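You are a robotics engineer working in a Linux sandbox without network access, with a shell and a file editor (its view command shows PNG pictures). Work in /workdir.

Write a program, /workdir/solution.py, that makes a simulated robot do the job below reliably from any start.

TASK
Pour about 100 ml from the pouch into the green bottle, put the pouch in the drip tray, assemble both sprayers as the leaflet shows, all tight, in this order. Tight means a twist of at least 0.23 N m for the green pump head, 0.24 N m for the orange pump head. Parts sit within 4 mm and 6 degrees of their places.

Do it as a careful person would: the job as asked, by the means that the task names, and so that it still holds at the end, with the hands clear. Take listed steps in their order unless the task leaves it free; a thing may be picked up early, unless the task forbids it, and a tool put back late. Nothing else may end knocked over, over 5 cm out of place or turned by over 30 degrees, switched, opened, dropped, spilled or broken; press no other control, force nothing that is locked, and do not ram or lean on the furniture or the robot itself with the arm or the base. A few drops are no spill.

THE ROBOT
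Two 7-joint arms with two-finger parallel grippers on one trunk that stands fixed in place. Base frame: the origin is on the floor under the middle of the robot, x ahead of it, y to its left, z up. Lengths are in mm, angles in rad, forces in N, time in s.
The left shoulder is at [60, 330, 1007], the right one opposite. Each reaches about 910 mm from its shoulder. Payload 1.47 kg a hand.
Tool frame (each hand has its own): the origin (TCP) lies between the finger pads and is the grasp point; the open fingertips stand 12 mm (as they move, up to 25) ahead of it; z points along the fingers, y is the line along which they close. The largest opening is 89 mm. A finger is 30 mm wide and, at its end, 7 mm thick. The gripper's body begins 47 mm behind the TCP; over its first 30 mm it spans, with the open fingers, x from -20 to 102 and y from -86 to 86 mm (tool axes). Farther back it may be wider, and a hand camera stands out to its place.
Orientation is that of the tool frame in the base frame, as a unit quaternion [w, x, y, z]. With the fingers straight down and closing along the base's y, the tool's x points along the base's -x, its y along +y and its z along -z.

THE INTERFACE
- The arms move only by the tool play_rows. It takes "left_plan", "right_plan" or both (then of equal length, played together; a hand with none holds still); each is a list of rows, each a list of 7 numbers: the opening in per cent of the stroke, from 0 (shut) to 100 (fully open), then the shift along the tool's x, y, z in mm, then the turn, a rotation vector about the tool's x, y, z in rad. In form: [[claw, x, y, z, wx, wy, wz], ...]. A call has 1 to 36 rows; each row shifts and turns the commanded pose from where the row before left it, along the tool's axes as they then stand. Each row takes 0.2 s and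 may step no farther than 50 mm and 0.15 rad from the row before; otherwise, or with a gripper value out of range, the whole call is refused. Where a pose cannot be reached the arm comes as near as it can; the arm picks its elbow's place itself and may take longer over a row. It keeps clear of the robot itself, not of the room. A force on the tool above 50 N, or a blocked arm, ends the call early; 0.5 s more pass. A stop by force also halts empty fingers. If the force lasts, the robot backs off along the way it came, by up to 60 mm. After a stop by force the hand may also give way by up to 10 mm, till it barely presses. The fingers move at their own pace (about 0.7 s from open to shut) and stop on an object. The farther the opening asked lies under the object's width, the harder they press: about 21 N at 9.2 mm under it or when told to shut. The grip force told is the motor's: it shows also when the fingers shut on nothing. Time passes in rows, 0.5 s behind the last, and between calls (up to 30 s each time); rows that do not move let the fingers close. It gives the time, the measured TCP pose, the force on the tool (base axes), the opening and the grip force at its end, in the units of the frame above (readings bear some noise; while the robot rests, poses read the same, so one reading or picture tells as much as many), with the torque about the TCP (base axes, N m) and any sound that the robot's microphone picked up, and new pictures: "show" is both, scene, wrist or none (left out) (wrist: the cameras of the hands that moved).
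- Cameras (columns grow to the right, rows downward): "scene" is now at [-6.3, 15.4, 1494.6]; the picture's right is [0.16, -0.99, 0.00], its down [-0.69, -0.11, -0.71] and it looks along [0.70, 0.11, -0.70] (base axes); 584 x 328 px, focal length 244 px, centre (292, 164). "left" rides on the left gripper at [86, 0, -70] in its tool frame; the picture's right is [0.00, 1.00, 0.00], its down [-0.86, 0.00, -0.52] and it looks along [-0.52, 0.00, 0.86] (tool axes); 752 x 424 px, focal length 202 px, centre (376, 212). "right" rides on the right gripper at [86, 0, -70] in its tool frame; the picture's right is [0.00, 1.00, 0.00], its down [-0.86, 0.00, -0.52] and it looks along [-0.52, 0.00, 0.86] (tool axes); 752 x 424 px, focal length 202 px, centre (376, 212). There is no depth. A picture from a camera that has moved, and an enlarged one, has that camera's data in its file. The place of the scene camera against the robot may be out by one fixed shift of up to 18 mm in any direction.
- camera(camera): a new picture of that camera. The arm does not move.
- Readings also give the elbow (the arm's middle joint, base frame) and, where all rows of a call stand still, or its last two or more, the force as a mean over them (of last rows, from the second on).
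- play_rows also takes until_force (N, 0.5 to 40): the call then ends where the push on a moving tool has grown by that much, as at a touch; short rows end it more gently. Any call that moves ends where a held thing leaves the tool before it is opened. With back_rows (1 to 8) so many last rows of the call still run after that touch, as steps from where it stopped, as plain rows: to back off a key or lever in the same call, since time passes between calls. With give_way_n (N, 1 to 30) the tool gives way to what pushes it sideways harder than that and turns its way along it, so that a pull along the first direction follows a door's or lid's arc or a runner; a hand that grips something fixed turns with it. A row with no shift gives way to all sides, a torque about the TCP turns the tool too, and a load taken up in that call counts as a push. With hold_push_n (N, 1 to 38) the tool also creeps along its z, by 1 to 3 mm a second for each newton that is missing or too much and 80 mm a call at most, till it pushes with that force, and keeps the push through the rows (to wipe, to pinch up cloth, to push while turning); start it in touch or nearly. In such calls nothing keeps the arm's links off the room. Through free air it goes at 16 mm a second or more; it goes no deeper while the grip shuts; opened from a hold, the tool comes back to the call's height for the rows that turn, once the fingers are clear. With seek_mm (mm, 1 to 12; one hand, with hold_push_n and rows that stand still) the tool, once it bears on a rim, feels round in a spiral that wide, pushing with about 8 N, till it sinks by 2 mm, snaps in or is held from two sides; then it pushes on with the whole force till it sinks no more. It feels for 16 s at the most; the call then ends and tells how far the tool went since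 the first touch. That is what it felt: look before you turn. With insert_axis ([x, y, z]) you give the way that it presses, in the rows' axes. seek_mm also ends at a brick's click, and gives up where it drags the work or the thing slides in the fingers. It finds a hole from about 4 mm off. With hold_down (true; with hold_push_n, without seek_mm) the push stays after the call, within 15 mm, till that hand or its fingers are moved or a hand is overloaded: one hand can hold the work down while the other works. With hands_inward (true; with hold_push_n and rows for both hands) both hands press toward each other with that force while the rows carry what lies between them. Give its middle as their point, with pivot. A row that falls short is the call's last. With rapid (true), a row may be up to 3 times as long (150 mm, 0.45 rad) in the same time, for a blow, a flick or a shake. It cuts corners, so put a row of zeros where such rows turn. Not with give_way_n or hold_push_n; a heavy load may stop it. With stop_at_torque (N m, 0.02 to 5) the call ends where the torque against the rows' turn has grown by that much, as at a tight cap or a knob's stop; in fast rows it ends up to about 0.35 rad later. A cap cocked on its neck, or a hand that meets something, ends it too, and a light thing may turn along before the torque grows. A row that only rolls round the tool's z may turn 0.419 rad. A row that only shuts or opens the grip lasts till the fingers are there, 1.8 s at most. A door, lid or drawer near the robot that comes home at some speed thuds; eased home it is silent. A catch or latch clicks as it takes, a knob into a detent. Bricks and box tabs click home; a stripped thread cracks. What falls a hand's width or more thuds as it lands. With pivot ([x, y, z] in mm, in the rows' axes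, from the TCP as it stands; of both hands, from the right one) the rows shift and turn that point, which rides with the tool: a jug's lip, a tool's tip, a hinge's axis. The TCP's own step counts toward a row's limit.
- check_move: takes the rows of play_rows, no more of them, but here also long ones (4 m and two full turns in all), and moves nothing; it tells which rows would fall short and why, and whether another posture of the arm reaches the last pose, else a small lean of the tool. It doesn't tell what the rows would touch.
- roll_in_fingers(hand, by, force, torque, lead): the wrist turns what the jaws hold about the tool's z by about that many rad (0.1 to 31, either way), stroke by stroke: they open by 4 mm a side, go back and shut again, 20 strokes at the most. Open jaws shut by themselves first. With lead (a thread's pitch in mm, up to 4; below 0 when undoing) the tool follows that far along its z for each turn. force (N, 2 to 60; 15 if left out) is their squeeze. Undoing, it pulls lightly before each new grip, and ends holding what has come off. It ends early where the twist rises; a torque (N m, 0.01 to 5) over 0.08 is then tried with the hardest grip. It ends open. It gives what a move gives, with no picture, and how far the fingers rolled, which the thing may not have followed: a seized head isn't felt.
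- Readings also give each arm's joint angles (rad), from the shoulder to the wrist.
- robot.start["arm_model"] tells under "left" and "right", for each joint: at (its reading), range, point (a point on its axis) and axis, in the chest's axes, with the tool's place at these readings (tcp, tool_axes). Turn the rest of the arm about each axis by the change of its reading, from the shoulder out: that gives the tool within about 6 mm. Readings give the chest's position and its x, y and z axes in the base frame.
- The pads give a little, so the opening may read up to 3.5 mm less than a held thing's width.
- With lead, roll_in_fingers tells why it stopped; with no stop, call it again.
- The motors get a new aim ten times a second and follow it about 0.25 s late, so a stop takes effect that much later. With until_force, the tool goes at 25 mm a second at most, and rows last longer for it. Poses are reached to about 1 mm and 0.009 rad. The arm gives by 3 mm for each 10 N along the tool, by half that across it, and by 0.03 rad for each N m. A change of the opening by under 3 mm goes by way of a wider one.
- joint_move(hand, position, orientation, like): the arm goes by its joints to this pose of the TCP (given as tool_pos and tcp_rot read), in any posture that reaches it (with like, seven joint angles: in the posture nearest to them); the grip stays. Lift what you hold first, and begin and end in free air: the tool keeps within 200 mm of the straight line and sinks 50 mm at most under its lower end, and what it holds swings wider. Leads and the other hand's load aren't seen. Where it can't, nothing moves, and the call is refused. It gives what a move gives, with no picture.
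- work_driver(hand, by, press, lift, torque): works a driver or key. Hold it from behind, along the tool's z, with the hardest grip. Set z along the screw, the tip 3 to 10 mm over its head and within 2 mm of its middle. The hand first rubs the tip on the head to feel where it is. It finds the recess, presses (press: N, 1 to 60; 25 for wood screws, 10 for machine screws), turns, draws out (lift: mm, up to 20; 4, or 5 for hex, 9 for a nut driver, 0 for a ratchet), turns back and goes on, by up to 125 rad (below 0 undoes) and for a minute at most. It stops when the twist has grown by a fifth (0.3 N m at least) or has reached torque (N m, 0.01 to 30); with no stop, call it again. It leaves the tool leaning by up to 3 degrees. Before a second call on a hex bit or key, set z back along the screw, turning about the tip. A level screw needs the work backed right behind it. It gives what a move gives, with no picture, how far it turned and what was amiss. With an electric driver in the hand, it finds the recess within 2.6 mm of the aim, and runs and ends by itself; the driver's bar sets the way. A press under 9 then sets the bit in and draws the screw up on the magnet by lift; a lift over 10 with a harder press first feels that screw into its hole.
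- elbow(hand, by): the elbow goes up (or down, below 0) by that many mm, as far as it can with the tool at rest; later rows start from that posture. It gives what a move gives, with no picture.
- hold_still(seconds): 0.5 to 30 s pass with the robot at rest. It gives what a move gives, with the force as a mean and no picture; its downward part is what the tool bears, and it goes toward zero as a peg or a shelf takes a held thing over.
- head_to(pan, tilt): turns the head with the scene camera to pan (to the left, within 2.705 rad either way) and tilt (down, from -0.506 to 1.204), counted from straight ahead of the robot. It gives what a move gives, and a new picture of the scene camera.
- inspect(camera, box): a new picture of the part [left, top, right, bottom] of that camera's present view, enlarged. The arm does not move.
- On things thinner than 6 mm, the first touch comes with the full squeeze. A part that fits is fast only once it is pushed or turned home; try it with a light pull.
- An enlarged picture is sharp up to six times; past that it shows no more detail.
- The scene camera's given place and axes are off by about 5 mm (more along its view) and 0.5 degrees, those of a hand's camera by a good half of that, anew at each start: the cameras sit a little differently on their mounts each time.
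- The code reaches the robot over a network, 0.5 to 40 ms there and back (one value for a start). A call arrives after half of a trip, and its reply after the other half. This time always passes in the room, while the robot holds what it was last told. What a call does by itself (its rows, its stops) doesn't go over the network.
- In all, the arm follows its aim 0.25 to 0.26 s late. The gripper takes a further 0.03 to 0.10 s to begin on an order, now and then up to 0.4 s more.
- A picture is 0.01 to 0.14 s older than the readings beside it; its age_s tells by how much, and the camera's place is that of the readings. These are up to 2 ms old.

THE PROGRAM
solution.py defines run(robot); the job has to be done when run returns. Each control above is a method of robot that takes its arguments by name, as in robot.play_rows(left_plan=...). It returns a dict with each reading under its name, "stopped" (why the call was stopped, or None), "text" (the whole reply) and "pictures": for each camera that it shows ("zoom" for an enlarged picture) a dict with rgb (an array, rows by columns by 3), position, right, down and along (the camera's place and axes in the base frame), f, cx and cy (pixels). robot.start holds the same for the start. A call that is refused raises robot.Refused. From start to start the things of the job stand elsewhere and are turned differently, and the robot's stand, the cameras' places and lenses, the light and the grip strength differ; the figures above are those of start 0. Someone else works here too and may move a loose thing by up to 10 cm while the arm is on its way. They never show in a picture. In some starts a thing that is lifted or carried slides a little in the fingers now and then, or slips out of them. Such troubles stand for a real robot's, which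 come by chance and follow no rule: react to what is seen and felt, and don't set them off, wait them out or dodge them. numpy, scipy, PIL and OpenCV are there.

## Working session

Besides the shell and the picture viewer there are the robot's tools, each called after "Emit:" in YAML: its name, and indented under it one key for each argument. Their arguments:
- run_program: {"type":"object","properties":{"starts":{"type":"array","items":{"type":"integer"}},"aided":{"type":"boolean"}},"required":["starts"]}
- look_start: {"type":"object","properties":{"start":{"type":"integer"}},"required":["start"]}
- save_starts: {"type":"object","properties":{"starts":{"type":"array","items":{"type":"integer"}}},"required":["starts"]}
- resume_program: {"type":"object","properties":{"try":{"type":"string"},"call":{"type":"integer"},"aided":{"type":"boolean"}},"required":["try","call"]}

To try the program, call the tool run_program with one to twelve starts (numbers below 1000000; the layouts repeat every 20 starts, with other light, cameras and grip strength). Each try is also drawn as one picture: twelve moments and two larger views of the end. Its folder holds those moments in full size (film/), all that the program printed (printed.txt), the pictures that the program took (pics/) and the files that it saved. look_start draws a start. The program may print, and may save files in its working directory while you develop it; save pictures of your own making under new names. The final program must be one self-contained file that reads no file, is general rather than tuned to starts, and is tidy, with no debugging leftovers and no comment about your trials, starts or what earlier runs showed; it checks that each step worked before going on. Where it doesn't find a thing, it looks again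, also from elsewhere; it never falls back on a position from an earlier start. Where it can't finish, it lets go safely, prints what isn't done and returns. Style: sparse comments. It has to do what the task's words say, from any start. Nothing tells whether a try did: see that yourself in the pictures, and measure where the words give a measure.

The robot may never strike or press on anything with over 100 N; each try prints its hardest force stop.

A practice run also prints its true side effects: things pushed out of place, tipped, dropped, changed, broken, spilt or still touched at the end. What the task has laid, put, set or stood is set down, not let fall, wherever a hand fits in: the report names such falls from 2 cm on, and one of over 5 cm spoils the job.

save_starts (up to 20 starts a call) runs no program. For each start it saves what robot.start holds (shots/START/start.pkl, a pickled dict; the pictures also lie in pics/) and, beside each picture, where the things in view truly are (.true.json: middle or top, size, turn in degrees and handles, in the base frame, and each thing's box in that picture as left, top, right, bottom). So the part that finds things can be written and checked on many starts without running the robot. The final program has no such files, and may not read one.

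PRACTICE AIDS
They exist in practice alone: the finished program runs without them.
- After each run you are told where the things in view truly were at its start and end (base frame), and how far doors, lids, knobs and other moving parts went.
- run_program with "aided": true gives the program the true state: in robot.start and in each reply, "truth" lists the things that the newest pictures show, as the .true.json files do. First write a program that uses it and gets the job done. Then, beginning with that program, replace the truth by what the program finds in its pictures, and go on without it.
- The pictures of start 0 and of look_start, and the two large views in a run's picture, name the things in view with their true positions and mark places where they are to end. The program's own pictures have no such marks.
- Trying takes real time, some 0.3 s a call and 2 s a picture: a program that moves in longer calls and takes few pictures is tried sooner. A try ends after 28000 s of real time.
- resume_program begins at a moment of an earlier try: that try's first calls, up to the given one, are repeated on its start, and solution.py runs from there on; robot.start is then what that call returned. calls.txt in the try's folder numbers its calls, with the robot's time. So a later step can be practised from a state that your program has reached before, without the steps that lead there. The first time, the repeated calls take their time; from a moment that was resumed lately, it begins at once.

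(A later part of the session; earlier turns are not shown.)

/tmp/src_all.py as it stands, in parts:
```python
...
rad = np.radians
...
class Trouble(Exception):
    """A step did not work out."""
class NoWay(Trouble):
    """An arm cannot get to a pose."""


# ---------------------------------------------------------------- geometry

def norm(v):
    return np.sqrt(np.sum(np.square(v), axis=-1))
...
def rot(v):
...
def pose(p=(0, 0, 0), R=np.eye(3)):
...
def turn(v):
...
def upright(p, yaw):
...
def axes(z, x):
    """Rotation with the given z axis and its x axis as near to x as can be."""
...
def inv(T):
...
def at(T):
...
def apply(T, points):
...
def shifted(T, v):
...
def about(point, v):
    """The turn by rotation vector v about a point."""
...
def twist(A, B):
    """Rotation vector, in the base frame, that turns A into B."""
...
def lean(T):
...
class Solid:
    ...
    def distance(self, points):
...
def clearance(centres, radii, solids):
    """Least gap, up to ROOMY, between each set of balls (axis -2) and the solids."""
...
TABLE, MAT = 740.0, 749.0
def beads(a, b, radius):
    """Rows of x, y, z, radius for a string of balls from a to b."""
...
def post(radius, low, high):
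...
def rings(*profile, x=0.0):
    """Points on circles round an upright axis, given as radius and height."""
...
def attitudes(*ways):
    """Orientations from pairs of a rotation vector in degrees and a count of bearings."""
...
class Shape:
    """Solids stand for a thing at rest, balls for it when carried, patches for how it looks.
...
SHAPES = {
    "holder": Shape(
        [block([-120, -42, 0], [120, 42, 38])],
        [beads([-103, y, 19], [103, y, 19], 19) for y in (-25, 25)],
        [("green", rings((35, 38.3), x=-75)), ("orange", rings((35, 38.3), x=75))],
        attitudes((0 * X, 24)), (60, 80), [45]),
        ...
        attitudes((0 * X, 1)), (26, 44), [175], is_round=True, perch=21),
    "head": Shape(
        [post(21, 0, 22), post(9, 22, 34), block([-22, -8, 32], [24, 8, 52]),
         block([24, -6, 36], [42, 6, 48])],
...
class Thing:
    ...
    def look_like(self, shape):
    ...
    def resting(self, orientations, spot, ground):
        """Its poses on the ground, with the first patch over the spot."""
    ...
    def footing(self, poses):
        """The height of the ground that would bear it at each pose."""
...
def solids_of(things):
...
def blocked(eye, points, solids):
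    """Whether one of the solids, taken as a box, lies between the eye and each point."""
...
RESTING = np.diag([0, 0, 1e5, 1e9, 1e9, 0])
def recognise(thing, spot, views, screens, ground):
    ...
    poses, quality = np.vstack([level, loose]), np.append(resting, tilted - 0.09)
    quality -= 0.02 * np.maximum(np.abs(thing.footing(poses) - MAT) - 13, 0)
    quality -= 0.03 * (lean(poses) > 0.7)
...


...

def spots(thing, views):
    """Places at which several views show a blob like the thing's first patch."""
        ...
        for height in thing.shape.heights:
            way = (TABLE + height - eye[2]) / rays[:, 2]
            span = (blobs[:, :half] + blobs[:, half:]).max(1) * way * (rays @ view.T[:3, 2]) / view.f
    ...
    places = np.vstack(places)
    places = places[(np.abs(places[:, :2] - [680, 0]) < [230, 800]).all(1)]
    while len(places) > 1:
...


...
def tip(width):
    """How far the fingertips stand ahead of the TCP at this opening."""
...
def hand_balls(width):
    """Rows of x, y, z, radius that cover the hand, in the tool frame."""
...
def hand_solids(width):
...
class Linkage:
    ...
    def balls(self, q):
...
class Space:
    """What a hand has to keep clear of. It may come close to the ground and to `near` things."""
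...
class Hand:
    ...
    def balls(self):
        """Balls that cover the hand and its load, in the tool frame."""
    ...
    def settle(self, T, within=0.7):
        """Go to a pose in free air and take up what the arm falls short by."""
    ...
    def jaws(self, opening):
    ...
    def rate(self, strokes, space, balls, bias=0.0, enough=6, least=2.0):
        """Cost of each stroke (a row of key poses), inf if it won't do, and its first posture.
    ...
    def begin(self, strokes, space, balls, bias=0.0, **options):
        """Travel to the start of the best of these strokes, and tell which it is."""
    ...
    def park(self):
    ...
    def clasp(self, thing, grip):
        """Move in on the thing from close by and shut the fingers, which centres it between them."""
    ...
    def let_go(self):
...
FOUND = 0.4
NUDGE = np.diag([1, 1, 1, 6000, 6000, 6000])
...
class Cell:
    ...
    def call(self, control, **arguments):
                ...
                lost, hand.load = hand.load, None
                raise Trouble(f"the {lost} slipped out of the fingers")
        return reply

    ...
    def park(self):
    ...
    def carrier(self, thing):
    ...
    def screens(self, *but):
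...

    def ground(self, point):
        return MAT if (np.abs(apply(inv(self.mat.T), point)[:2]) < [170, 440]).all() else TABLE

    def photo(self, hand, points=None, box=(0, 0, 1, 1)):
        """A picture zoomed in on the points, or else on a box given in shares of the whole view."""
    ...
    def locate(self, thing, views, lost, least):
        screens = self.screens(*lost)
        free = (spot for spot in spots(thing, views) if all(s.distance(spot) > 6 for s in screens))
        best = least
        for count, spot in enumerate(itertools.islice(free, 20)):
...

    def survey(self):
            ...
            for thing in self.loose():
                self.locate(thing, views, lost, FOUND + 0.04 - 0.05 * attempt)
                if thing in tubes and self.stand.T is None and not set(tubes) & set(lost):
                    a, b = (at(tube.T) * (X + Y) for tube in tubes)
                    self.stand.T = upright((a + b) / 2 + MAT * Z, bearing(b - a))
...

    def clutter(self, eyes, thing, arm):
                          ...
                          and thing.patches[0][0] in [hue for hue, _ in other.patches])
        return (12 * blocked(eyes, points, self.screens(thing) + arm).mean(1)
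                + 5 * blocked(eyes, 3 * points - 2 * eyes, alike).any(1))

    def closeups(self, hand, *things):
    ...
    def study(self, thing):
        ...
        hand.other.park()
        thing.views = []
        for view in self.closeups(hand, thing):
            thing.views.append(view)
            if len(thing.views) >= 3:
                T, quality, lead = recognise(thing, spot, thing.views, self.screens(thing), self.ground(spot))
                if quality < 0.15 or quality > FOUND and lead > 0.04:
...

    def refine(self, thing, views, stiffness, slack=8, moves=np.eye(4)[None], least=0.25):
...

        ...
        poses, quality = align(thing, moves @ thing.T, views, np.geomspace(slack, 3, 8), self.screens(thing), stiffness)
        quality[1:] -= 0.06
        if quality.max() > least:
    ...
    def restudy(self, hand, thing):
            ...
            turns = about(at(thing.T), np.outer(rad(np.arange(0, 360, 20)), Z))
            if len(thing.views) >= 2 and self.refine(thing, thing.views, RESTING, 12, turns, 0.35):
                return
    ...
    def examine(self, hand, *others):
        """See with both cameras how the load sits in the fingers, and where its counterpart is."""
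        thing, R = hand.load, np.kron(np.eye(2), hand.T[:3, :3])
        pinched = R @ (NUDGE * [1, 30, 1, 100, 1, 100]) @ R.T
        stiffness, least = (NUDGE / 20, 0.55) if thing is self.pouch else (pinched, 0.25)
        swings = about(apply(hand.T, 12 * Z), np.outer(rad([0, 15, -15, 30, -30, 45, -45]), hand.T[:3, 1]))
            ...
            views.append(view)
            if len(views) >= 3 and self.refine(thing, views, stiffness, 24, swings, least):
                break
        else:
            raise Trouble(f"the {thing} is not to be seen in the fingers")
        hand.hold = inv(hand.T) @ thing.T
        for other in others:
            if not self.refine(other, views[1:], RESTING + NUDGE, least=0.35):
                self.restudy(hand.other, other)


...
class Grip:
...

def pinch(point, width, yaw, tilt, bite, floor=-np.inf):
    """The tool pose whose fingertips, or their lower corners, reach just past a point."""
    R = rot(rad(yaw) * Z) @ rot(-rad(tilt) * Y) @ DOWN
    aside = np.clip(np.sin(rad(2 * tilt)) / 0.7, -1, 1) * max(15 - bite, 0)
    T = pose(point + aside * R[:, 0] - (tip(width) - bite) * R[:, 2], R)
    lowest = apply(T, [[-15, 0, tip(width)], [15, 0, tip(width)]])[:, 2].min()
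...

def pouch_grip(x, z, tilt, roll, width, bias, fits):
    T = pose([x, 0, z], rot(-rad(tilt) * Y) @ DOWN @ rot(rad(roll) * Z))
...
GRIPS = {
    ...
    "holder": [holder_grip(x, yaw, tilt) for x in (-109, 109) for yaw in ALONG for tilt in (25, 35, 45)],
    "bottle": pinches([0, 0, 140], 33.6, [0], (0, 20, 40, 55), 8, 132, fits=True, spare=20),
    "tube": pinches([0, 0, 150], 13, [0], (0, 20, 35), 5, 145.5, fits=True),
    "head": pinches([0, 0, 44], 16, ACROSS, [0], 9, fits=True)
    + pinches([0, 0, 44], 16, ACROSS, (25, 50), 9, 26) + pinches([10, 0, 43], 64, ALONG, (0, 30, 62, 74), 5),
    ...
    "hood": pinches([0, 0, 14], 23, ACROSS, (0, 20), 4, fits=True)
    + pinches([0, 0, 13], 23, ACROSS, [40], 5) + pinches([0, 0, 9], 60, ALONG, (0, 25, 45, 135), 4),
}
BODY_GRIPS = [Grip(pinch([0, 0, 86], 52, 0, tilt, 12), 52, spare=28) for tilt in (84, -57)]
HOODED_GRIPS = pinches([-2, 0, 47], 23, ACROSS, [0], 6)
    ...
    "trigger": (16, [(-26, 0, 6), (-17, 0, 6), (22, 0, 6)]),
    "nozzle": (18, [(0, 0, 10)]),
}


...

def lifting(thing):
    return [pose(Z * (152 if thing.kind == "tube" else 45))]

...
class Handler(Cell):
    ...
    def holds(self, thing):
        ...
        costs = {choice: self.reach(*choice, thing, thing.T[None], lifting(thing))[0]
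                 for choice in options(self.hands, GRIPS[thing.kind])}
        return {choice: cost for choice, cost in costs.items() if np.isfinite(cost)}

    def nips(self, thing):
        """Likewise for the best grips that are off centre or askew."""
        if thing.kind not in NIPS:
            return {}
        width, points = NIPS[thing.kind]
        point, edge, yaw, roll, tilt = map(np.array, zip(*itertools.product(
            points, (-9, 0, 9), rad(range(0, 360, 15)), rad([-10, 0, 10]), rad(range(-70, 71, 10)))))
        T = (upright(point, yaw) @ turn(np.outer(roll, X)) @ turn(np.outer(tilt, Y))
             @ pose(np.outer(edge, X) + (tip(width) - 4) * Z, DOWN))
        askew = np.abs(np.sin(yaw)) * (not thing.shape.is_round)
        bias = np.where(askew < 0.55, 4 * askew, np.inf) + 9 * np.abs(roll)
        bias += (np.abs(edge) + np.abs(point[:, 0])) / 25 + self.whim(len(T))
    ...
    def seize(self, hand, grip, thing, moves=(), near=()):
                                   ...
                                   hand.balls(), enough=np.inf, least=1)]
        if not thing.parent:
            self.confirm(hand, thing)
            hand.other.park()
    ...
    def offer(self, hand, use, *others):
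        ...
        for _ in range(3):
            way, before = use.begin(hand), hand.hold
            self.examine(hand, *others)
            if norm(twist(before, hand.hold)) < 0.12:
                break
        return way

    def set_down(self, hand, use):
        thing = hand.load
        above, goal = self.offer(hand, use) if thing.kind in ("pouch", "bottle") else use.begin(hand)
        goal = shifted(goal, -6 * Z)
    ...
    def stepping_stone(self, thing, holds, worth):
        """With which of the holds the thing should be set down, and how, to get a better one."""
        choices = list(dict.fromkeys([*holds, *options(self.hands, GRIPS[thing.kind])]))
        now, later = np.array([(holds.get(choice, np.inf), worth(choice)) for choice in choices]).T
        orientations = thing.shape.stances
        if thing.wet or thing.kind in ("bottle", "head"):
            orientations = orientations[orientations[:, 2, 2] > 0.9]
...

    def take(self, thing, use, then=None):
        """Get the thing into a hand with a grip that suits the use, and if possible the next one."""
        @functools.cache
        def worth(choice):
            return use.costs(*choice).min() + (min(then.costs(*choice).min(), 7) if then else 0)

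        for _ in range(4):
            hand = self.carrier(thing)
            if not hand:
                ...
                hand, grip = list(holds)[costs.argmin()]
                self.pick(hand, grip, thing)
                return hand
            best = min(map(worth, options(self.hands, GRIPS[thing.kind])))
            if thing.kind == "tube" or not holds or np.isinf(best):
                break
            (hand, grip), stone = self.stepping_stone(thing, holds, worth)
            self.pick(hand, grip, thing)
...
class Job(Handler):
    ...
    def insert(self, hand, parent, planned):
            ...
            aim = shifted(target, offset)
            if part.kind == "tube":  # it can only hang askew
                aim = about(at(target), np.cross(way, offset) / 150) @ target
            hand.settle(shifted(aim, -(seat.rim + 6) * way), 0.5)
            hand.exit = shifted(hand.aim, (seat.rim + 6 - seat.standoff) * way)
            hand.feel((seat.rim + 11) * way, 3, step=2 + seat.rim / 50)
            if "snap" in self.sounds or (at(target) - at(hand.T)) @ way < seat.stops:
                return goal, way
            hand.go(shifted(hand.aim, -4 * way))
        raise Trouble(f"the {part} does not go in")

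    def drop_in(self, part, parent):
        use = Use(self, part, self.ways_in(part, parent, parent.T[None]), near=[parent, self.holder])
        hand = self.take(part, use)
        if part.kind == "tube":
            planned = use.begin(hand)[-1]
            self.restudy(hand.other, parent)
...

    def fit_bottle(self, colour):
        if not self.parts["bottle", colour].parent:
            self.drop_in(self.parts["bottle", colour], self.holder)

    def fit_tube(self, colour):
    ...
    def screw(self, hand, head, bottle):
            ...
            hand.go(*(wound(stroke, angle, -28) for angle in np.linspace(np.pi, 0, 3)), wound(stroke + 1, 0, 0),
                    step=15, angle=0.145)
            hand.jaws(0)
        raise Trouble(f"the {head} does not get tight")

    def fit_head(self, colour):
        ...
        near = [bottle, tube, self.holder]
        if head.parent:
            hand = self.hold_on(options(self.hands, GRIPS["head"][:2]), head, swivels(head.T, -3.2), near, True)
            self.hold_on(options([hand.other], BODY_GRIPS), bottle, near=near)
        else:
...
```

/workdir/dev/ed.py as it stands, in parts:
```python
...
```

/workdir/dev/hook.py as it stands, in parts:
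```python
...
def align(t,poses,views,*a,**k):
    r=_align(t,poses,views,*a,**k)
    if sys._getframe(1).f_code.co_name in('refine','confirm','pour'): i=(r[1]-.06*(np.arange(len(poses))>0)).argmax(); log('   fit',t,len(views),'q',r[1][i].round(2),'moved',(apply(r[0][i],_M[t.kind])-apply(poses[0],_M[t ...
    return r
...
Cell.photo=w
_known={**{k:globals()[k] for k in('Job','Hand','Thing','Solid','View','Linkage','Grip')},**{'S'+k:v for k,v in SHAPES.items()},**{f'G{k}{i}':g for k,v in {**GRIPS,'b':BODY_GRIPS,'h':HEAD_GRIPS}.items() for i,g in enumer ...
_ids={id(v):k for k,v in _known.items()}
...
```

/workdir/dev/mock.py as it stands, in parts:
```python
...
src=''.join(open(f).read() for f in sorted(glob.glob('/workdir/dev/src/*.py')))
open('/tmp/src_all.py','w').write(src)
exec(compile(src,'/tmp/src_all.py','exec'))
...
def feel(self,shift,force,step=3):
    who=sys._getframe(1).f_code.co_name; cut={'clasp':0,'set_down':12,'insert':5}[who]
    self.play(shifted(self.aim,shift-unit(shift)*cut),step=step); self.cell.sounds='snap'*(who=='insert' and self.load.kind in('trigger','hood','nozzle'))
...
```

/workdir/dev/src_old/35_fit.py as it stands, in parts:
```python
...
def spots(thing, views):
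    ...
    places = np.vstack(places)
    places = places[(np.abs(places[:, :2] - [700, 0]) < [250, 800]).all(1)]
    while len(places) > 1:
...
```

View /tmp/s.png

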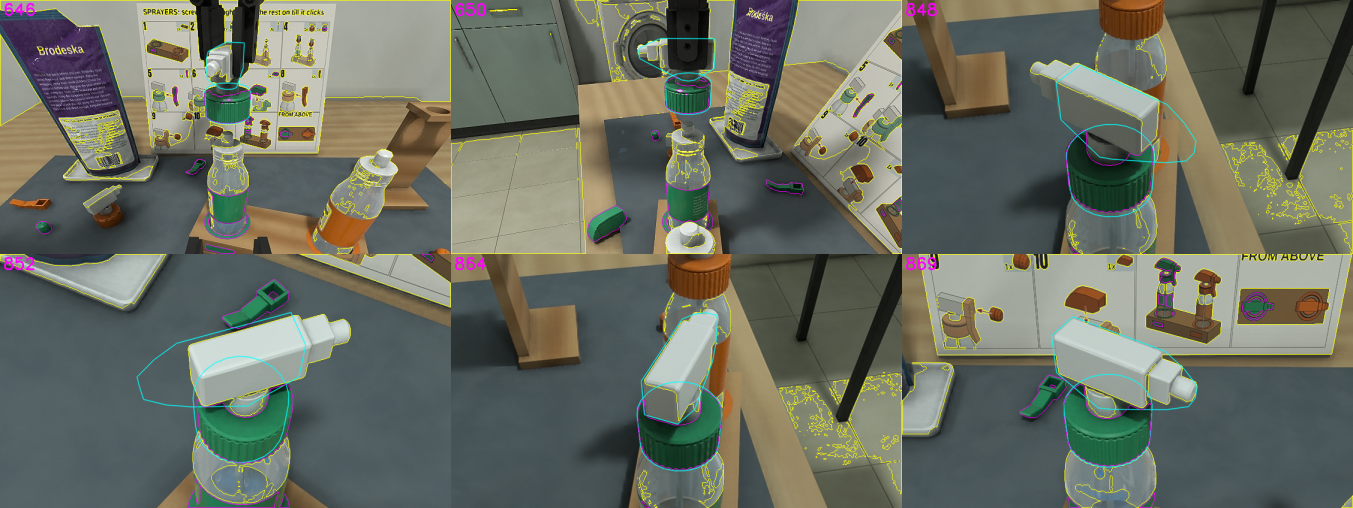

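```bash
cd /workdir/dev; head -2 ../runs/049_start3/calls.txt; tail -1 ../runs/049_start3/calls.txt; python3 - <<'E'
from ed import sub
sub('10','''    """An arm cannot get to a pose."""
''','''    """An arm cannot get to a pose."""


class Slipped(Trouble):
    """A thing has left the fingers."""
''')
sub('20','''    "head": Shape(
''','''    "fallen tube": Shape(
        [post(3.5, 0, 125), post(16.5, 125, 144), post(6.5, 144, 156)],
        [beads([0, 0, 4], [0, 0, 125], 3), beads([0, 0, 141], [0, 0, 141], 15)],
        [("white", rings((3, 0), (3, 1), (16.5, 142), (6.5, 156)))],
        attitudes((84.5 * X, 16)), (110, 175), [18], is_round=True),
    "head": Shape(
''')
sub('35','np.abs(thing.footing(poses) - MAT) - 13','np.abs(thing.footing(poses) - max(ground, MAT)) - 13',
'''def spots(thing, views):''','''def spots(thing, views, lift=0):''','way = (TABLE + height - eye[2])','way = (TABLE + lift + height - eye[2])',
'[680, 0]) < [230, 800]','[700, 0]) < [250, 800]')
sub('60','raise Trouble(f"the {lost} slipped out of the fingers")','raise Slipped(f"the {lost} slipped out of the fingers")',
'''    def ground(self, point):
''','''    def ground(self, point):
        if self.holder.riders and (np.abs(apply(inv(self.holder.T), point) - 100 * Z) < [120, 42, 62]).all():
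            return MAT + 38
''',
'''        free = (spot for spot in spots(thing, views) if all(s.distance(spot) > 6 for s in screens))
''','''        places = [spot for spot in spots(thing, views, 38) if self.ground(spot) > MAT][:3] + [*spots(thing, views)]
        free = (spot for spot in places if all(s.distance(spot) > 6 for s in screens))
''',
'''                self.locate(thing, views, lost, FOUND + 0.04 - 0.05 * attempt)
                if thing in tubes and self.stand.T is None and not set(tubes) & set(lost):
''','''                for shape in [thing.kind] + ["fallen tube"] * (thing in tubes and self.stand.T is not None):
                    if thing in lost:
                        thing.look_like(SHAPES[shape])
                        self.locate(thing, views, lost, FOUND + 0.04 - 0.05 * attempt)
                if thing in tubes and all(tube.shape.perch and tube not in lost and not tube.parent for tube in tubes):
''',
'''        return (12 * blocked(eyes, points, self.screens(thing) + arm).mean(1)
                + 5 * blocked(eyes, 3 * points - 2 * eyes, alike).any(1))
''','''        merged = blocked(eyes, 3 * points - 2 * eyes, alike).any(1)
        hue, pale = thing.patches[-1]
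        if hue == "white" and not self.carrier(thing):
            sight = apply(thing.T, pale[::3]) - eyes
            behind = eyes + sight * (TABLE - eyes[..., 2:]) / np.minimum(sight[..., 2:], -1)
            bright = solids_of(other for other in self.things if other.kind in ("tray", "pouch", "bottle", "head")
                               and other not in (thing, thing.parent))
            merged |= ((np.abs(behind[..., 0] - 710) > 235) | blocked(eyes, behind, bright)).any(1)
        return 12 * blocked(eyes, points, self.screens(thing) + arm).mean(1) + 5 * merged
''',
'quality[1:] -= 0.06','quality[1:] -= 0.12',
'RESTING, 12, turns, 0.35)','RESTING, 12, turns, least)',
'''        thing.views = []
        for view in self.closeups(hand, thing):
            thing.views.append(view)
            turns = about(at(thing.T), np.outer(rad(np.arange(0, 360, 20)), Z))
''','''        thing.views, turns = [], about(at(thing.T), np.outer(rad(np.arange(0, 360, 20)), Z))
        for least, view in zip(np.linspace(0.6, 0.3, 6), self.closeups(hand, thing)):
            thing.views.append(view)
''',
'NUDGE * [1, 30, 1, 100, 1, 100]','NUDGE * [0.3, 30, 0.3, 100, 0.15, 100]','(pinched, 0.25)','(pinched, 0.2)')
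sub('hook.py','r[1]-.06','r[1]-.12')
sub('70','''(0, 20, 40, 55), 8, 132, fits=True, spare=20),
    "tube": pinches([0, 0, 150], 13, [0], (0, 20, 35), 5, 145.5, fits=True),
''','''(0, 20, 40, 55, 85), 8, 132, fits=True, spare=20)
    + pinches([0, 0, 60], 52, [0], (110, 135), 8, spare=22),
    "tube": pinches([0, 0, 150], 13, [0], (0, 20, 35, 60, 85), 5, 145.5, fits=True)
    + pinches([0, 0, 95], 6, [0], (50, 85, 125), 4, spare=22),
''','''152 if thing.kind == "tube" else 45''','''152 if thing.shape.perch else 45''',
'if thing.wet or thing.kind in ("bottle", "head"):','if thing.wet:',
'if thing.kind == "tube" or not holds or np.isinf(best):','if thing.shape.perch or not holds or np.isinf(best):')
sub('80','''            hand.settle(shifted(aim, -(seat.rim + 6) * way), 0.5)
            hand.exit = shifted(hand.aim, (seat.rim + 6 - seat.standoff) * way)
            hand.feel((seat.rim + 11) * way, 3, step=2 + seat.rim / 50)
            if "snap" in self.sounds or (at(target) - at(hand.T)) @ way < seat.stops:
''','''            try:
                hand.settle(shifted(aim, -(seat.rim + 6) * way), 0.5)
                hand.exit = shifted(hand.aim, (seat.rim + 6 - seat.standoff) * way)
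                if not hand.feel((seat.rim + 12) * way, 3, step=2 + seat.rim / 50) and way[2] < -0.5:
                    raise Trouble(f"the {part} meets nothing at its seat")
            except Slipped:  # it may have fallen into its seat
                hand.jaws(hand.grip.opening)
                part.T = goal
                hand.clasp(part, hand.grip)
                hand.load = part
                return goal, way
            if "snap" in self.sounds or (at(target) - at(hand.T)) @ way < seat.stops:
''','''    def fit_bottle(self, colour):
''','''    def fit_bottle(self, colour):
        if self.setbacks and not self.holder.riders and not any(hand.load for hand in self.hands):
            self.site_holder()
''','''                    step=15, angle=0.145)
            hand.jaws(0)
''','''                    step=15, angle=0.145)
            hand.jaws(0)
            hand.hold = hand.hold @ turn(np.pi * Z)
''','''        if head.parent:
            hand = self.hold_on(''','''        if head.parent:
            self.restudy(self.hands[int(head.T[1, 3] < 0)], head)
            hand = self.hold_on(''')
sub('mock.py',"'insert':5}","'insert':6}")
E
cat > mc.py <<'E'
from mock import *
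import mock,copy,builtins
P=builtins.print
mock.print=lambda *a:None
def world(n,k):
    r=Robot(n); r.moved=[]; blueness.n=0; j=Job(r); S=list(j.steps())
    for s in S[:k]: assert j.attempt(*s[1:])
    return j
def clone(j):
    memo={id(x):x for x in [*SHAPES.values(),j.robot.start,*[g for v in GRIPS.values() for g in v]]}
    return copy.deepcopy(j,memo)
def drop(j,th,R):
    if th.kind=='tube': th.look_like(SHAPES['fallen tube'])
    st=th.shape.stances; lying=st[st[:,2,2]<.9] if th.kind in('bottle','head') else st
    a=at(th.T); b=apply(j.holder.T,[75 if th.colour=='orange' else -75,0,0])
    while 1:
        p=a+(b-a)*R.random()+R.normal(size=3)*(90 if th.kind in('bottle','nozzle') else 55)
        T=th.resting(upright(0*Z,R.uniform(0,7))@lying[R.integers(len(lying))],p,j.ground(p*(X+Y)))
        B=apply(T,th.shape.balls[:,:3])
        if 470<p[0] and B[:,0].max()<940 and clearance(B,th.shape.balls[:,3],j.screens(th))>1: th.T=T; return
if __name__=='__main__':
    n=int(sys.argv[1]); N=int(sys.argv[2]); kinds=sys.argv[3:]
    r=Robot(n); r.moved=[]; blueness.n=0; j=Job(r)
    for k,s in enumerate(j.steps()):
        kind=s[0].split()[-1]
        if kind in kinds and k>3:
            for i in range(N):
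                c=clone(j); th=c.parts[kind,s[-1]]; c.park(); drop(c,th,np.random.default_rng([n,k,i])); T=th.T; c.robot.moved=[]; msg=[]
                mock.print=lambda *a:msg.append(a[0][9:50]); st=list(c.steps())[k]; t0=time.process_time()
                ok=c.attempt(*st[1:])
                P(kind,'ok' if ok else 'FAIL',(n,k,i),apply(T,MID[kind])[:2].round(),'z',T[:3,2],'x',T[:3,0],len(c.robot.moved),len(msg),msg[-1:],'cpu %.0f'%(time.process_time()-t0),flush=True)
        if not j.attempt(*s[1:]): break
E
export OMP_NUM_THREADS=1 OPENBLAS_NUM_THREADS=1; for n in 0 16; do timeout 280 python3 mc.py $n 5 bottle tube head trigger nozzle hood > /tmp/mc$n.txt 2>&1 & done; wait; cat /tmp/mc0.txt /tmp/mc16.txt | cut -d' ' -f1,2 | sort | uniq -c; grep -hv ' ok ' /tmp/mc0.txt /tmp/mc16.txt | cut -c1-170
```

```text
1 1.1 s hold_still
2 4.5 s joint_move
877 1271.9 s joint_move
      3 bottle FAIL
      7 bottle ok
     14 head FAIL
      6 head ok
      7 hood FAIL
      3 hood ok
      3 nozzle FAIL
      7 nozzle ok
     10 trigger FAIL
      2 trigger ok
      7 tube FAIL
     13 tube ok
bottle FAIL (0, 4, 4) [ 696. -412.] z [-0.5  0.9  0. ] x [-0.9 -0.5  0. ] 0 6 ['no hand can bring the orange bottle to it'] cpu 2
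tube FAIL (0, 5, 0) [ 681. -173.] z [-0.6 -0.8  0.1] x [ 0.8 -0.6  0. ] 0 6 ['no hand can bring the green tube to its p'] cpu 2
tube FAIL (0, 5, 2) [ 764. -214.] z [-1.   0.2  0.1] x [-0.2 -1.   0. ] 0 6 ['no hand can bring the green tube to its p'] cpu 5
head FAIL (0, 7, 1) [637. 281.] z [ 0.2  0.9 -0.4] x [ 1.  -0.2  0. ] 0 6 ['no hand can bring the green head to its p'] cpu 3
head FAIL (0, 7, 2) [498. 204.] z [-0.9 -0.2 -0.4] x [ 0.2 -1.   0. ] 0 6 ['no hand can bring the green head to its p'] cpu 5
head FAIL (0, 7, 3) [663. 178.] z [ 0.1  0.9 -0.4] x [ 1.  -0.1  0. ] 0 6 ['no hand can bring the green head to its p'] cpu 5
head FAIL (0, 7, 4) [608. 293.] z [-0.8  0.5 -0.4] x [0.5 0.9 0. ] 0 6 ['no hand can bring the green head to its p'] cpu 5
head FAIL (0, 8, 0) [ 510. -210.] z [-0.1 -0.9 -0.4] x [-1.   0.1  0. ] 0 6 ['no hand can bring the orange head to its '] cpu 7
head FAIL (0, 8, 1) [ 567. -232.] z [-0.4 -0.8 -0.4] x [ 0.9 -0.4  0. ] 0 6 ['no hand can bring the orange head to its '] cpu 4
head FAIL (0, 8, 2) [ 550. -294.] z [-0.3 -0.9 -0.4] x [ 1.  -0.3  0. ] 0 6 ['no hand can bring the orange head to its '] cpu 4
head FAIL (0, 8, 3) [ 636. -182.] z [-0.1  0.9 -0.4] x [-1.  -0.1  0. ] 0 6 ['no hand can bring the orange head to its '] cpu 8
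head FAIL (0, 8, 4) [ 535. -231.] z [ 0.7  0.6 -0.4] x [-0.6  0.8  0. ] 0 6 ['no hand can bring the orange head to its '] cpu 4
trigger FAIL (0, 9, 0) [640. 276.] z [-0.9  0.3  0. ] x [0.3 0.9 0. ] 0 6 ['no hand can bring the green trigger to it'] cpu 7
trigger FAIL (0, 9, 1) [506. 184.] z [ 0. -1.  0.] x [1. 0. 0.] 0 6 ['no hand can bring the green trigger to it'] cpu 7
trigger FAIL (0, 9, 2) [657. 150.] z [ 1.  -0.3  0. ] x [0.3 1.  0. ] 0 6 ['no hand can bring the green trigger to it'] cpu 4
trigger FAIL (0, 9, 3) [595. 207.] z [0.4 0.9 0. ] x [ 0.9 -0.4  0. ] 0 6 ['no hand can bring the green trigger to it'] cpu 9
trigger FAIL (0, 9, 4) [602. 187.] z [ 0.1 -1.   0. ] x [-1.  -0.1  0. ] 0 6 ['no hand can bring the green trigger to it'] cpu 11
nozzle FAIL (0, 10, 0) [723. 347.] z [-0.4 -0.9  0. ] x [ 0.9 -0.4  0. ] 0 6 ['no hand can bring the green nozzle to its'] cpu 7
nozzle FAIL (0, 10, 2) [620. 170.] z [-0.8 -0.6  0. ] x [ 0.6 -0.8  0. ] 0 6 ['no hand can bring the green nozzle to its'] cpu 13
hood FAIL (0, 11, 0) [625. 352.] z [-1.  0.  0.] x [0. 1. 0.] 0 6 ['no hand can bring the green hood to its p'] cpu 12
hood FAIL (0, 11, 2) [612. 328.] z [ 0. -0. -1.] x [0.7 0.8 0. ] 0 6 ['no hand can get hold of the green hood.'] cpu 50
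hood FAIL (0, 11, 3) [653. 282.] z [-0.7 -0.7  0. ] x [ 0.7 -0.7  0. ] 0 6 ['no hand can bring the green hood to its p'] cpu 15
hood FAIL (0, 11, 4) [678. 392.] z [ 0.8 -0.6  0. ] x [-0.6 -0.8  0. ] 0 6 ['no hand can bring the green hood to its p'] cpu 6
trigger FAIL (0, 12, 0) [ 531. -106.] z [ 0. -0. -1.] x [0.8 0.6 0. ] 0 6 ['no hand can bring the orange trigger to i'] cpu 6
bottle FAIL (16, 4, 0) [ 746. -131.] z [0.9 0.4 0. ] x [-0.4  0.9  0. ] 0 6 ['no hand can bring the orange bottle to it'] cpu 3
bottle FAIL (16, 4, 4) [ 846. -126.] z [0.6 0.8 0. ] x [-0.8  0.6  0. ] 0 6 ['no hand can bring the orange bottle to it'] cpu 6
tube FAIL (16, 5, 0) [748.  -4.] z [-1.   0.3  0.1] x [-0.3 -1.   0. ] 0 6 ['no hand can bring the green tube to its p'] cpu 2
tube FAIL (16, 5, 2) [ 648. -237.] z [0.7 0.7 0.1] x [-0.7  0.7  0. ] 0 6 ['no hand can bring the green tube to its p'] cpu 4
tube FAIL (16, 5, 3) [ 637. -191.] z [ 1.  -0.1  0.1] x [0.1 1.  0. ] 0 6 ['no hand can bring the green tube to its p'] cpu 3
tube FAIL (16, 5, 4) [ 652. -171.] z [0.1 1.  0.1] x [-1.   0.1  0. ] 0 6 ['no hand can bring the green tube to its p'] cpu 3
tube FAIL (16, 6, 3) [ 625. -194.] z [-0.1 -1.   0.1] x [ 1.  -0.1  0. ] 0 6 ['no hand can bring the orange tube to its '] cpu 2
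head FAIL (16, 7, 1) [580. 113.] z [ 0.9  0.3 -0.4] x [-0.4  0.9  0. ] 0 6 ['no hand can bring the green head to its p'] cpu 2
head FAIL (16, 7, 3) [526. 209.] z [ 0.4 -0.8 -0.4] x [-0.9 -0.4  0. ] 0 6 ['no hand can bring the green head to its p'] cpu 4
head FAIL (16, 7, 4) [585. 266.] z [-0.4 -0.9 -0.4] x [ 0.9 -0.4  0. ] 0 6 ['no hand can bring the green head to its p'] cpu 6
head FAIL (16, 8, 0) [ 657. -187.] z [-0.2 -0.9 -0.4] x [-1.   0.2  0. ] 0 6 ['no hand can bring the orange head to its '] cpu 11
head FAIL (16, 8, 1) [ 700. -141.] z [ 0.7  0.6 -0.4] x [-0.7  0.7  0. ] 0 6 ['no hand can bring the orange head to its '] cpu 5
trigger FAIL (16, 9, 0) [ 704. -103.] z [1.  0.2 0. ] x [-0.2  1.   0. ] 0 6 ['no hand can bring the green trigger to it'] cpu 5
trigger FAIL (16, 9, 2) [486.  89.] z [ 0. -0. -1.] x [0. 1. 0.] 0 6 ['no hand can get hold of the green trigger'] cpu 44
trigger FAIL (16, 9, 3) [511. -12.] z [ 0.7 -0.7  0. ] x [-0.7 -0.7  0. ] 0 6 ['no hand can bring the green trigger to it'] cpu 13
nozzle FAIL (16, 10, 4) [ 643. -194.] z [ 1.  -0.1  0. ] x [0.1 1.  0. ] 0 6 ['no hand can bring the green nozzle to its'] cpu 4
hood FAIL (16, 11, 0) [627. 402.] z [-0.5  0.8  0. ] x [0.8 0.5 0. ] 0 6 ['no hand can bring the green hood to its p'] cpu 6
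hood FAIL (16, 11, 2) [611. 354.] z [ 0.  0. -1.] x [-0.5  0.9  0. ] 0 6 ['no hand can get hold of the green hood.'] cpu 49
hood FAIL (16, 11, 3) [599. 381.] z [-0.8  0.5  0. ] x [0.5 0.8 0. ] 0 6 ['no hand can bring the green hood to its p'] cpu 8
trigger FAIL (16, 12, 0) [696. -74.] z [0.7 0.7 0. ] x [ 0.7 -0.7  0. ] 0 6 ['no hand can bring the orange trigger to i'] cpu 6
```

```bash
cd /workdir/dev; python3 - <<'E'
from ed import sub
sub('70','''def pinch(point, width, yaw, tilt, bite, floor=-np.inf):
    """The tool pose whose fingertips, or their lower corners, reach just past a point."""
    R = rot(rad(yaw) * Z) @ rot(-rad(tilt) * Y) @ DOWN
    aside = np.clip(np.sin(rad(2 * tilt)) / 0.7, -1, 1) * max(15 - bite, 0)
''','''def pinch(point, width, yaw, tilt, bite, floor=-np.inf, fallen=0):
    """The tool pose whose fingertips, or their lower corners, reach just past a point."""
    R = rot(rad(yaw) * Z) @ rot(-rad(fallen + tilt) * Y) @ DOWN
    aside = np.clip(np.sin(rad(2 * tilt)) / 0.7, -1, 1) * max(15 - bite, 0)
''','''def pouch_grip(''','''def rescues(point, width, yaws, falls, bite):
    return [Grip(pinch(point, width, yaw, tilt, bite, fallen=fallen), width, abs(tilt) / 25 + width / 30)
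            for yaw in yaws for fallen in falls for tilt in (0, 25, -25)]


def pouch_grip(''',
'''(0, 20, 40, 55, 85), 8, 132, fits=True, spare=20)
    + pinches([0, 0, 60], 52, [0], (110, 135), 8, spare=22),
    "tube": pinches([0, 0, 150], 13, [0], (0, 20, 35, 60, 85), 5, 145.5, fits=True)
    + pinches([0, 0, 95], 6, [0], (50, 85, 125), 4, spare=22),
    "head": pinches([0, 0, 44], 16, ACROSS, [0], 9, fits=True)
    + pinches([0, 0, 44], 16, ACROSS, (25, 50), 9, 26) + pinches([10, 0, 43], 64, ALONG, (0, 30, 62, 74), 5),
    "trigger": pinches([-30, 0, 6], 19, [180], [0], 3, fits=True)
    + pinches([-21, 0, 6], 19, ACROSS, (0, 20, 40), 3) + pinches([0, 0, 6], 63, ALONG, (0, 25, 45, 135), 3),
''','''(0, 20, 40, 55), 8, 132, fits=True, spare=20),
    "tube": pinches([0, 0, 150], 13, [0], (0, 20, 35), 5, 145.5, fits=True),
    "head": pinches([0, 0, 44], 16, ACROSS, [0], 9, fits=True) + pinches([0, 0, 44], 16, ACROSS, (25, 50), 9, 26)
    + pinches([10, 0, 43], 64, ALONG, (0, 30, 55), 5),
    "trigger": pinches([-30, 0, 6], 19, [180], [0], 3, fits=True) + pinches([-21, 0, 6], 19, ACROSS, (20, 40), 3)
    + pinches([-11, 0, 6], 19, ACROSS, [0], 3) + pinches([0, 0, 6], 63, ALONG, (0, 25, 45), 3),
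''','ALONG, (0, 25, 45, 135), 4),\n}\n','''ALONG, (0, 25, 45), 4),
}
RESCUES = {  # grips for a thing that has fallen over, from which the other hand can take it
    "bottle": rescues([0, 0, 60], 52, [0], (90, -90), 8),
    "tube": rescues([0, 0, 95], 6, [0], (85, -85), 5),
    "head": rescues([0, 0, 11], 42, ALONG, (111, -111), 8) + rescues([0, 0, 11], 42, ACROSS, (90, -90), 8),
    "trigger": rescues([8, 0, 3], 13, ACROSS, [180], 4) + rescues([0, 0, 6], 63, ALONG, (90, -90), 4),
    "hood": rescues([0, 0, 3], 23, ACROSS, [180], 3) + rescues([0, 0, 9], 60, ALONG, (90, -90, 180), 5),
}
''','''    "nozzle": (18, [(0, 0, 10)]),
}
''','''    "nozzle": (18, [(0, 0, 9)]),
}
ROLLING_NIPS = {"bottle": (52, np.outer([25, 60, 95], Z)), "tube": (6, np.outer([20, 50, 80, 105], Z)),
                "head": (42, [11 * Z]), "nozzle": (18, [8 * Z])}
''','''def lifting(thing):''','''def grips_for(thing):
    return GRIPS[thing.kind] + RESCUES.get(thing.kind, []) * bool(lean(thing.T) > 0.7)


def lifting(thing):''',
'''                 for choice in options(self.hands, GRIPS[thing.kind])}
''','''                 for choice in options(self.hands, grips_for(thing))}
''','''        if thing.kind not in NIPS:
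            return {}
        width, points = NIPS[thing.kind]
''','''        rolls = thing.kind in ROLLING_NIPS and abs(thing.T[2, 2]) < 0.7
        if not rolls and thing.kind not in NIPS:
            return {}
        width, points = (ROLLING_NIPS if rolls else NIPS)[thing.kind]
        up = thing.T[2, :3] if lean(thing.T) > 0.7 else Z
''','''        T = (upright(point, yaw) @ turn(np.outer(roll, X)) @ turn(np.outer(tilt, Y))
             @ pose(np.outer(edge, X) + (tip(width) - 4) * Z, DOWN))
        askew = np.abs(np.sin(yaw)) * (not thing.shape.is_round)
''','''        T = (pose(point, axes(up, Z if rolls else X)) @ upright(0 * Z, yaw) @ turn(np.outer(roll, X))
             @ turn(np.outer(tilt, Y)) @ pose(np.outer(edge, X) + (tip(width) - 4) * Z, DOWN))
        askew = np.abs(np.sin(yaw)) * (rolls or not thing.shape.is_round)
''','''        choices = list(dict.fromkeys([*holds, *options(self.hands, GRIPS[thing.kind])]))
''','''        choices = list(dict.fromkeys([*holds, *options(self.hands, grips_for(thing))]))
''','if thing.wet:','if thing.wet or lean(thing.T) < 0.7 and thing.kind != "nozzle":',
'''    def take(self, thing, use, then=None):
        """Get the thing into a hand with a grip that suits the use, and if possible the next one."""
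        @functools.cache
        def worth(choice):
            return use.costs(*choice).min() + (min(then.costs(*choice).min(), 7) if then else 0)

        for _ in range(4):
''','''    def handing(self, thing, hand, grip, worth):
        """The cost of passing the thing on from this grip, the other hand's grip, and where they meet."""
        side = hand.side
        y, z, way, dip, roll = np.array(list(itertools.product(
            (-200, 0, 200), (930, 1070), rad([60, 90, 120]) * side, rad([0, 25, 50]), rad(range(0, 360, 30))))).T
        tools = (upright(np.c_[0 * y + 570, y, z], way) @ turn(np.outer(np.pi / 2 + dip, Y)) @ upright(0 * Z, roll))
        takers = sorted((g for g in GRIPS[thing.kind] if g.T[2, 2] < -0.9),
                        key=lambda g: min(worth((hand.other, g)), 12) + 9 * g.bias)
        for taker, spun in itertools.product(takers, thing.shape.spins[::3]):
            balls, poses = hand_balls(taker.opening), tools @ inv(spun @ taker.T)
            room = min(clearance(apply(inv(grip.T) @ spun @ taker.T, balls[:, :3]), balls[:, 3], hand_solids(width))
                       for width in (grip.width, grip.opening))
            if room < 2.5:
                continue
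            facing = -side * (poses @ grip.T)[:, 1, 2]
            bias = np.where(facing > 0.45, z / 100 + np.abs(y) / 200 - 9 + self.whim(len(y)), np.inf)
            for arm, held, T in ((hand, grip, poses), (hand.other, taker, poses @ spun)):
                bias = arm.rate(held.strokes(T, ()), Space(arm, skip=[thing], alone=True), hand_balls(held.opening),
                                bias, 60, 15)[0]
            if np.isfinite(bias.min()):
                return bias.min(), taker, Use(self, thing, poses[[bias.argmin()], None], any_grip=True)
        return np.inf, None, None

    def pass_on(self, hand, grip, meeting):
        thing, taker = hand.load, hand.other
        self.offer(hand, meeting)
        self.seize(taker, grip, thing)
        taker.load, taker.origin, taker.exit, hand.load = thing, hand.origin, None, None
        hand.let_go()

    def take(self, thing, use, then=None):
        """Get the thing into a hand with a grip that suits the use, and if possible the next one."""
        @functools.cache
        def worth(choice):
            if choice[1] in RESCUES.get(thing.kind, ()):
                return 5 + self.handing(thing, *choice, worth)[0]
            return use.costs(*choice).min() + (min(then.costs(*choice).min(), 7) if then else 0)

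        for _ in range(5):
''','''                self.pick(hand, grip, thing)
                return hand
''','''                self.pick(hand, grip, thing)
                if grip not in RESCUES.get(thing.kind, ()):
                    return hand
                self.pass_on(hand, *self.handing(thing, hand, grip, worth)[1:])
                continue
''','''        if not thing.parent:
            self.confirm''','''        if not thing.parent and not self.carrier(thing):
            self.confirm''',
'''            way, before = use.begin(hand), hand.hold
            self.examine(hand, *others)
            if norm(twist(before, hand.hold)) < 0.12:
                break
        return way
''','''            way, before = use.begin(hand), hand.hold
            views = [] if hand.load.kind == "tube" else self.examine(hand, *others)  # a tube is as white as the walls
            if norm(twist(before, hand.hold)) < 0.12:
                break
        for other in others:
            if not (views and self.refine(other, views, RESTING + NUDGE, least=0.35)):
                self.restudy(hand.other, other)
        return way
''')
sub('60','''            if len(views) >= 3 and self.refine(thing, views, stiffness, 24, swings, least):
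                break
        else:
            raise Trouble(f"the {thing} is not to be seen in the fingers")
        hand.hold = inv(hand.T) @ thing.T
        for other in others:
            if not self.refine(other, views[1:], RESTING + NUDGE, least=0.35):
                self.restudy(hand.other, other)
''','''            if len(views) >= 3 and self.refine(thing, views, stiffness, 24, swings, least):
                hand.hold = inv(hand.T) @ thing.T
                return views[1:]
        raise Trouble(f"the {thing} is not to be seen in the fingers")
''','''how the load sits in the fingers, and where its counterpart is."""''','''how the load sits in the fingers. Gives views that also show the others."""''')
sub('80','''        if part.kind == "tube":
            planned = use.begin(hand)[-1]
            self.restudy(hand.other, parent)
        else:
            planned = self.offer(hand, use, parent)[-1]
        goal, _ = self.insert(hand, parent, planned)
''','''        goal, _ = self.insert(hand, parent, self.offer(hand, use, parent)[-1])
''')
sub('hook.py',"{**GRIPS,","{**GRIPS,**{'r'+k:v for k,v in RESCUES.items()},")
sub('mc.py',"for v in GRIPS.values()","for v in (*GRIPS.values(),*RESCUES.values())","if not j.attempt(*s[1:]): break","if not j.attempt(*s[1:]): P('MAINFAIL',n,k); break")
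sub('mock.py',"open('/tmp/src_all.py','w').write(src)","import os; src=src.replace('self.setbacks in range(6)','self.setbacks in range(%s)'%os.environ.get('TRIES',6)); open('/tmp/src_all.py','w').write(src)")
E
cat > mcs.sh <<'E'
#!/bin/bash
# mcs.sh "layouts" N kinds...
cd /workdir/dev; export TRIES=2 OMP_NUM_THREADS=1 OPENBLAS_NUM_THREADS=1; L=$1; shift; rm -f /tmp/mc*.txt
echo $L | tr ' ' '\n' | timeout 560 xargs -P2 -I{} sh -c "python3 mc.py {} $* > /tmp/mc{}.txt 2>&1"; cat /tmp/mc*.txt | cut -d' ' -f1,2 | sort | uniq -c | tr -s ' \n' ' '; echo; grep -hv ' ok ' /tmp/mc*.txt | sed -E "s/ +/ /g; s/no hand can //; s/ FAIL//; s/ the (green|orange).*'//" | cut -c1-130 | head -30
E
chmod +x mcs.sh; ./mcs.sh "0 16" 4 bottle tube head trigger nozzle hood
```

```text
 8 bottle ok 2 head FAIL 14 head ok 16 hood ok 2 nozzle FAIL 14 nozzle ok 16 trigger ok 1 tube FAIL 15 tube ok 
tube (0, 5, 2) [ 764. -214.] z [-1. 0.2 0.1] x [-0.2 -1. 0. ] 0 2 ['bring] cpu 3
head (0, 7, 0) [690. 316.] z [0.9 0.4 0. ] x [-0. -0. 1.] 0 2 ['get hold of] cpu 12
head (0, 7, 2) [498. 204.] z [-0.9 -0.2 -0.4] x [ 0.2 -1. 0. ] 0 2 ['get hold of] cpu 10
nozzle (0, 10, 0) [723. 347.] z [-0.4 -0.9 0. ] x [ 0.9 -0.4 0. ] 0 2 ['the left arm has no room or reach.'] cpu 6
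nozzle (16, 13, 2) [761. 240.] z [0. 0. 1.] x [-0.8 0.6 0. ] 0 2 ['bring] cpu 2
```

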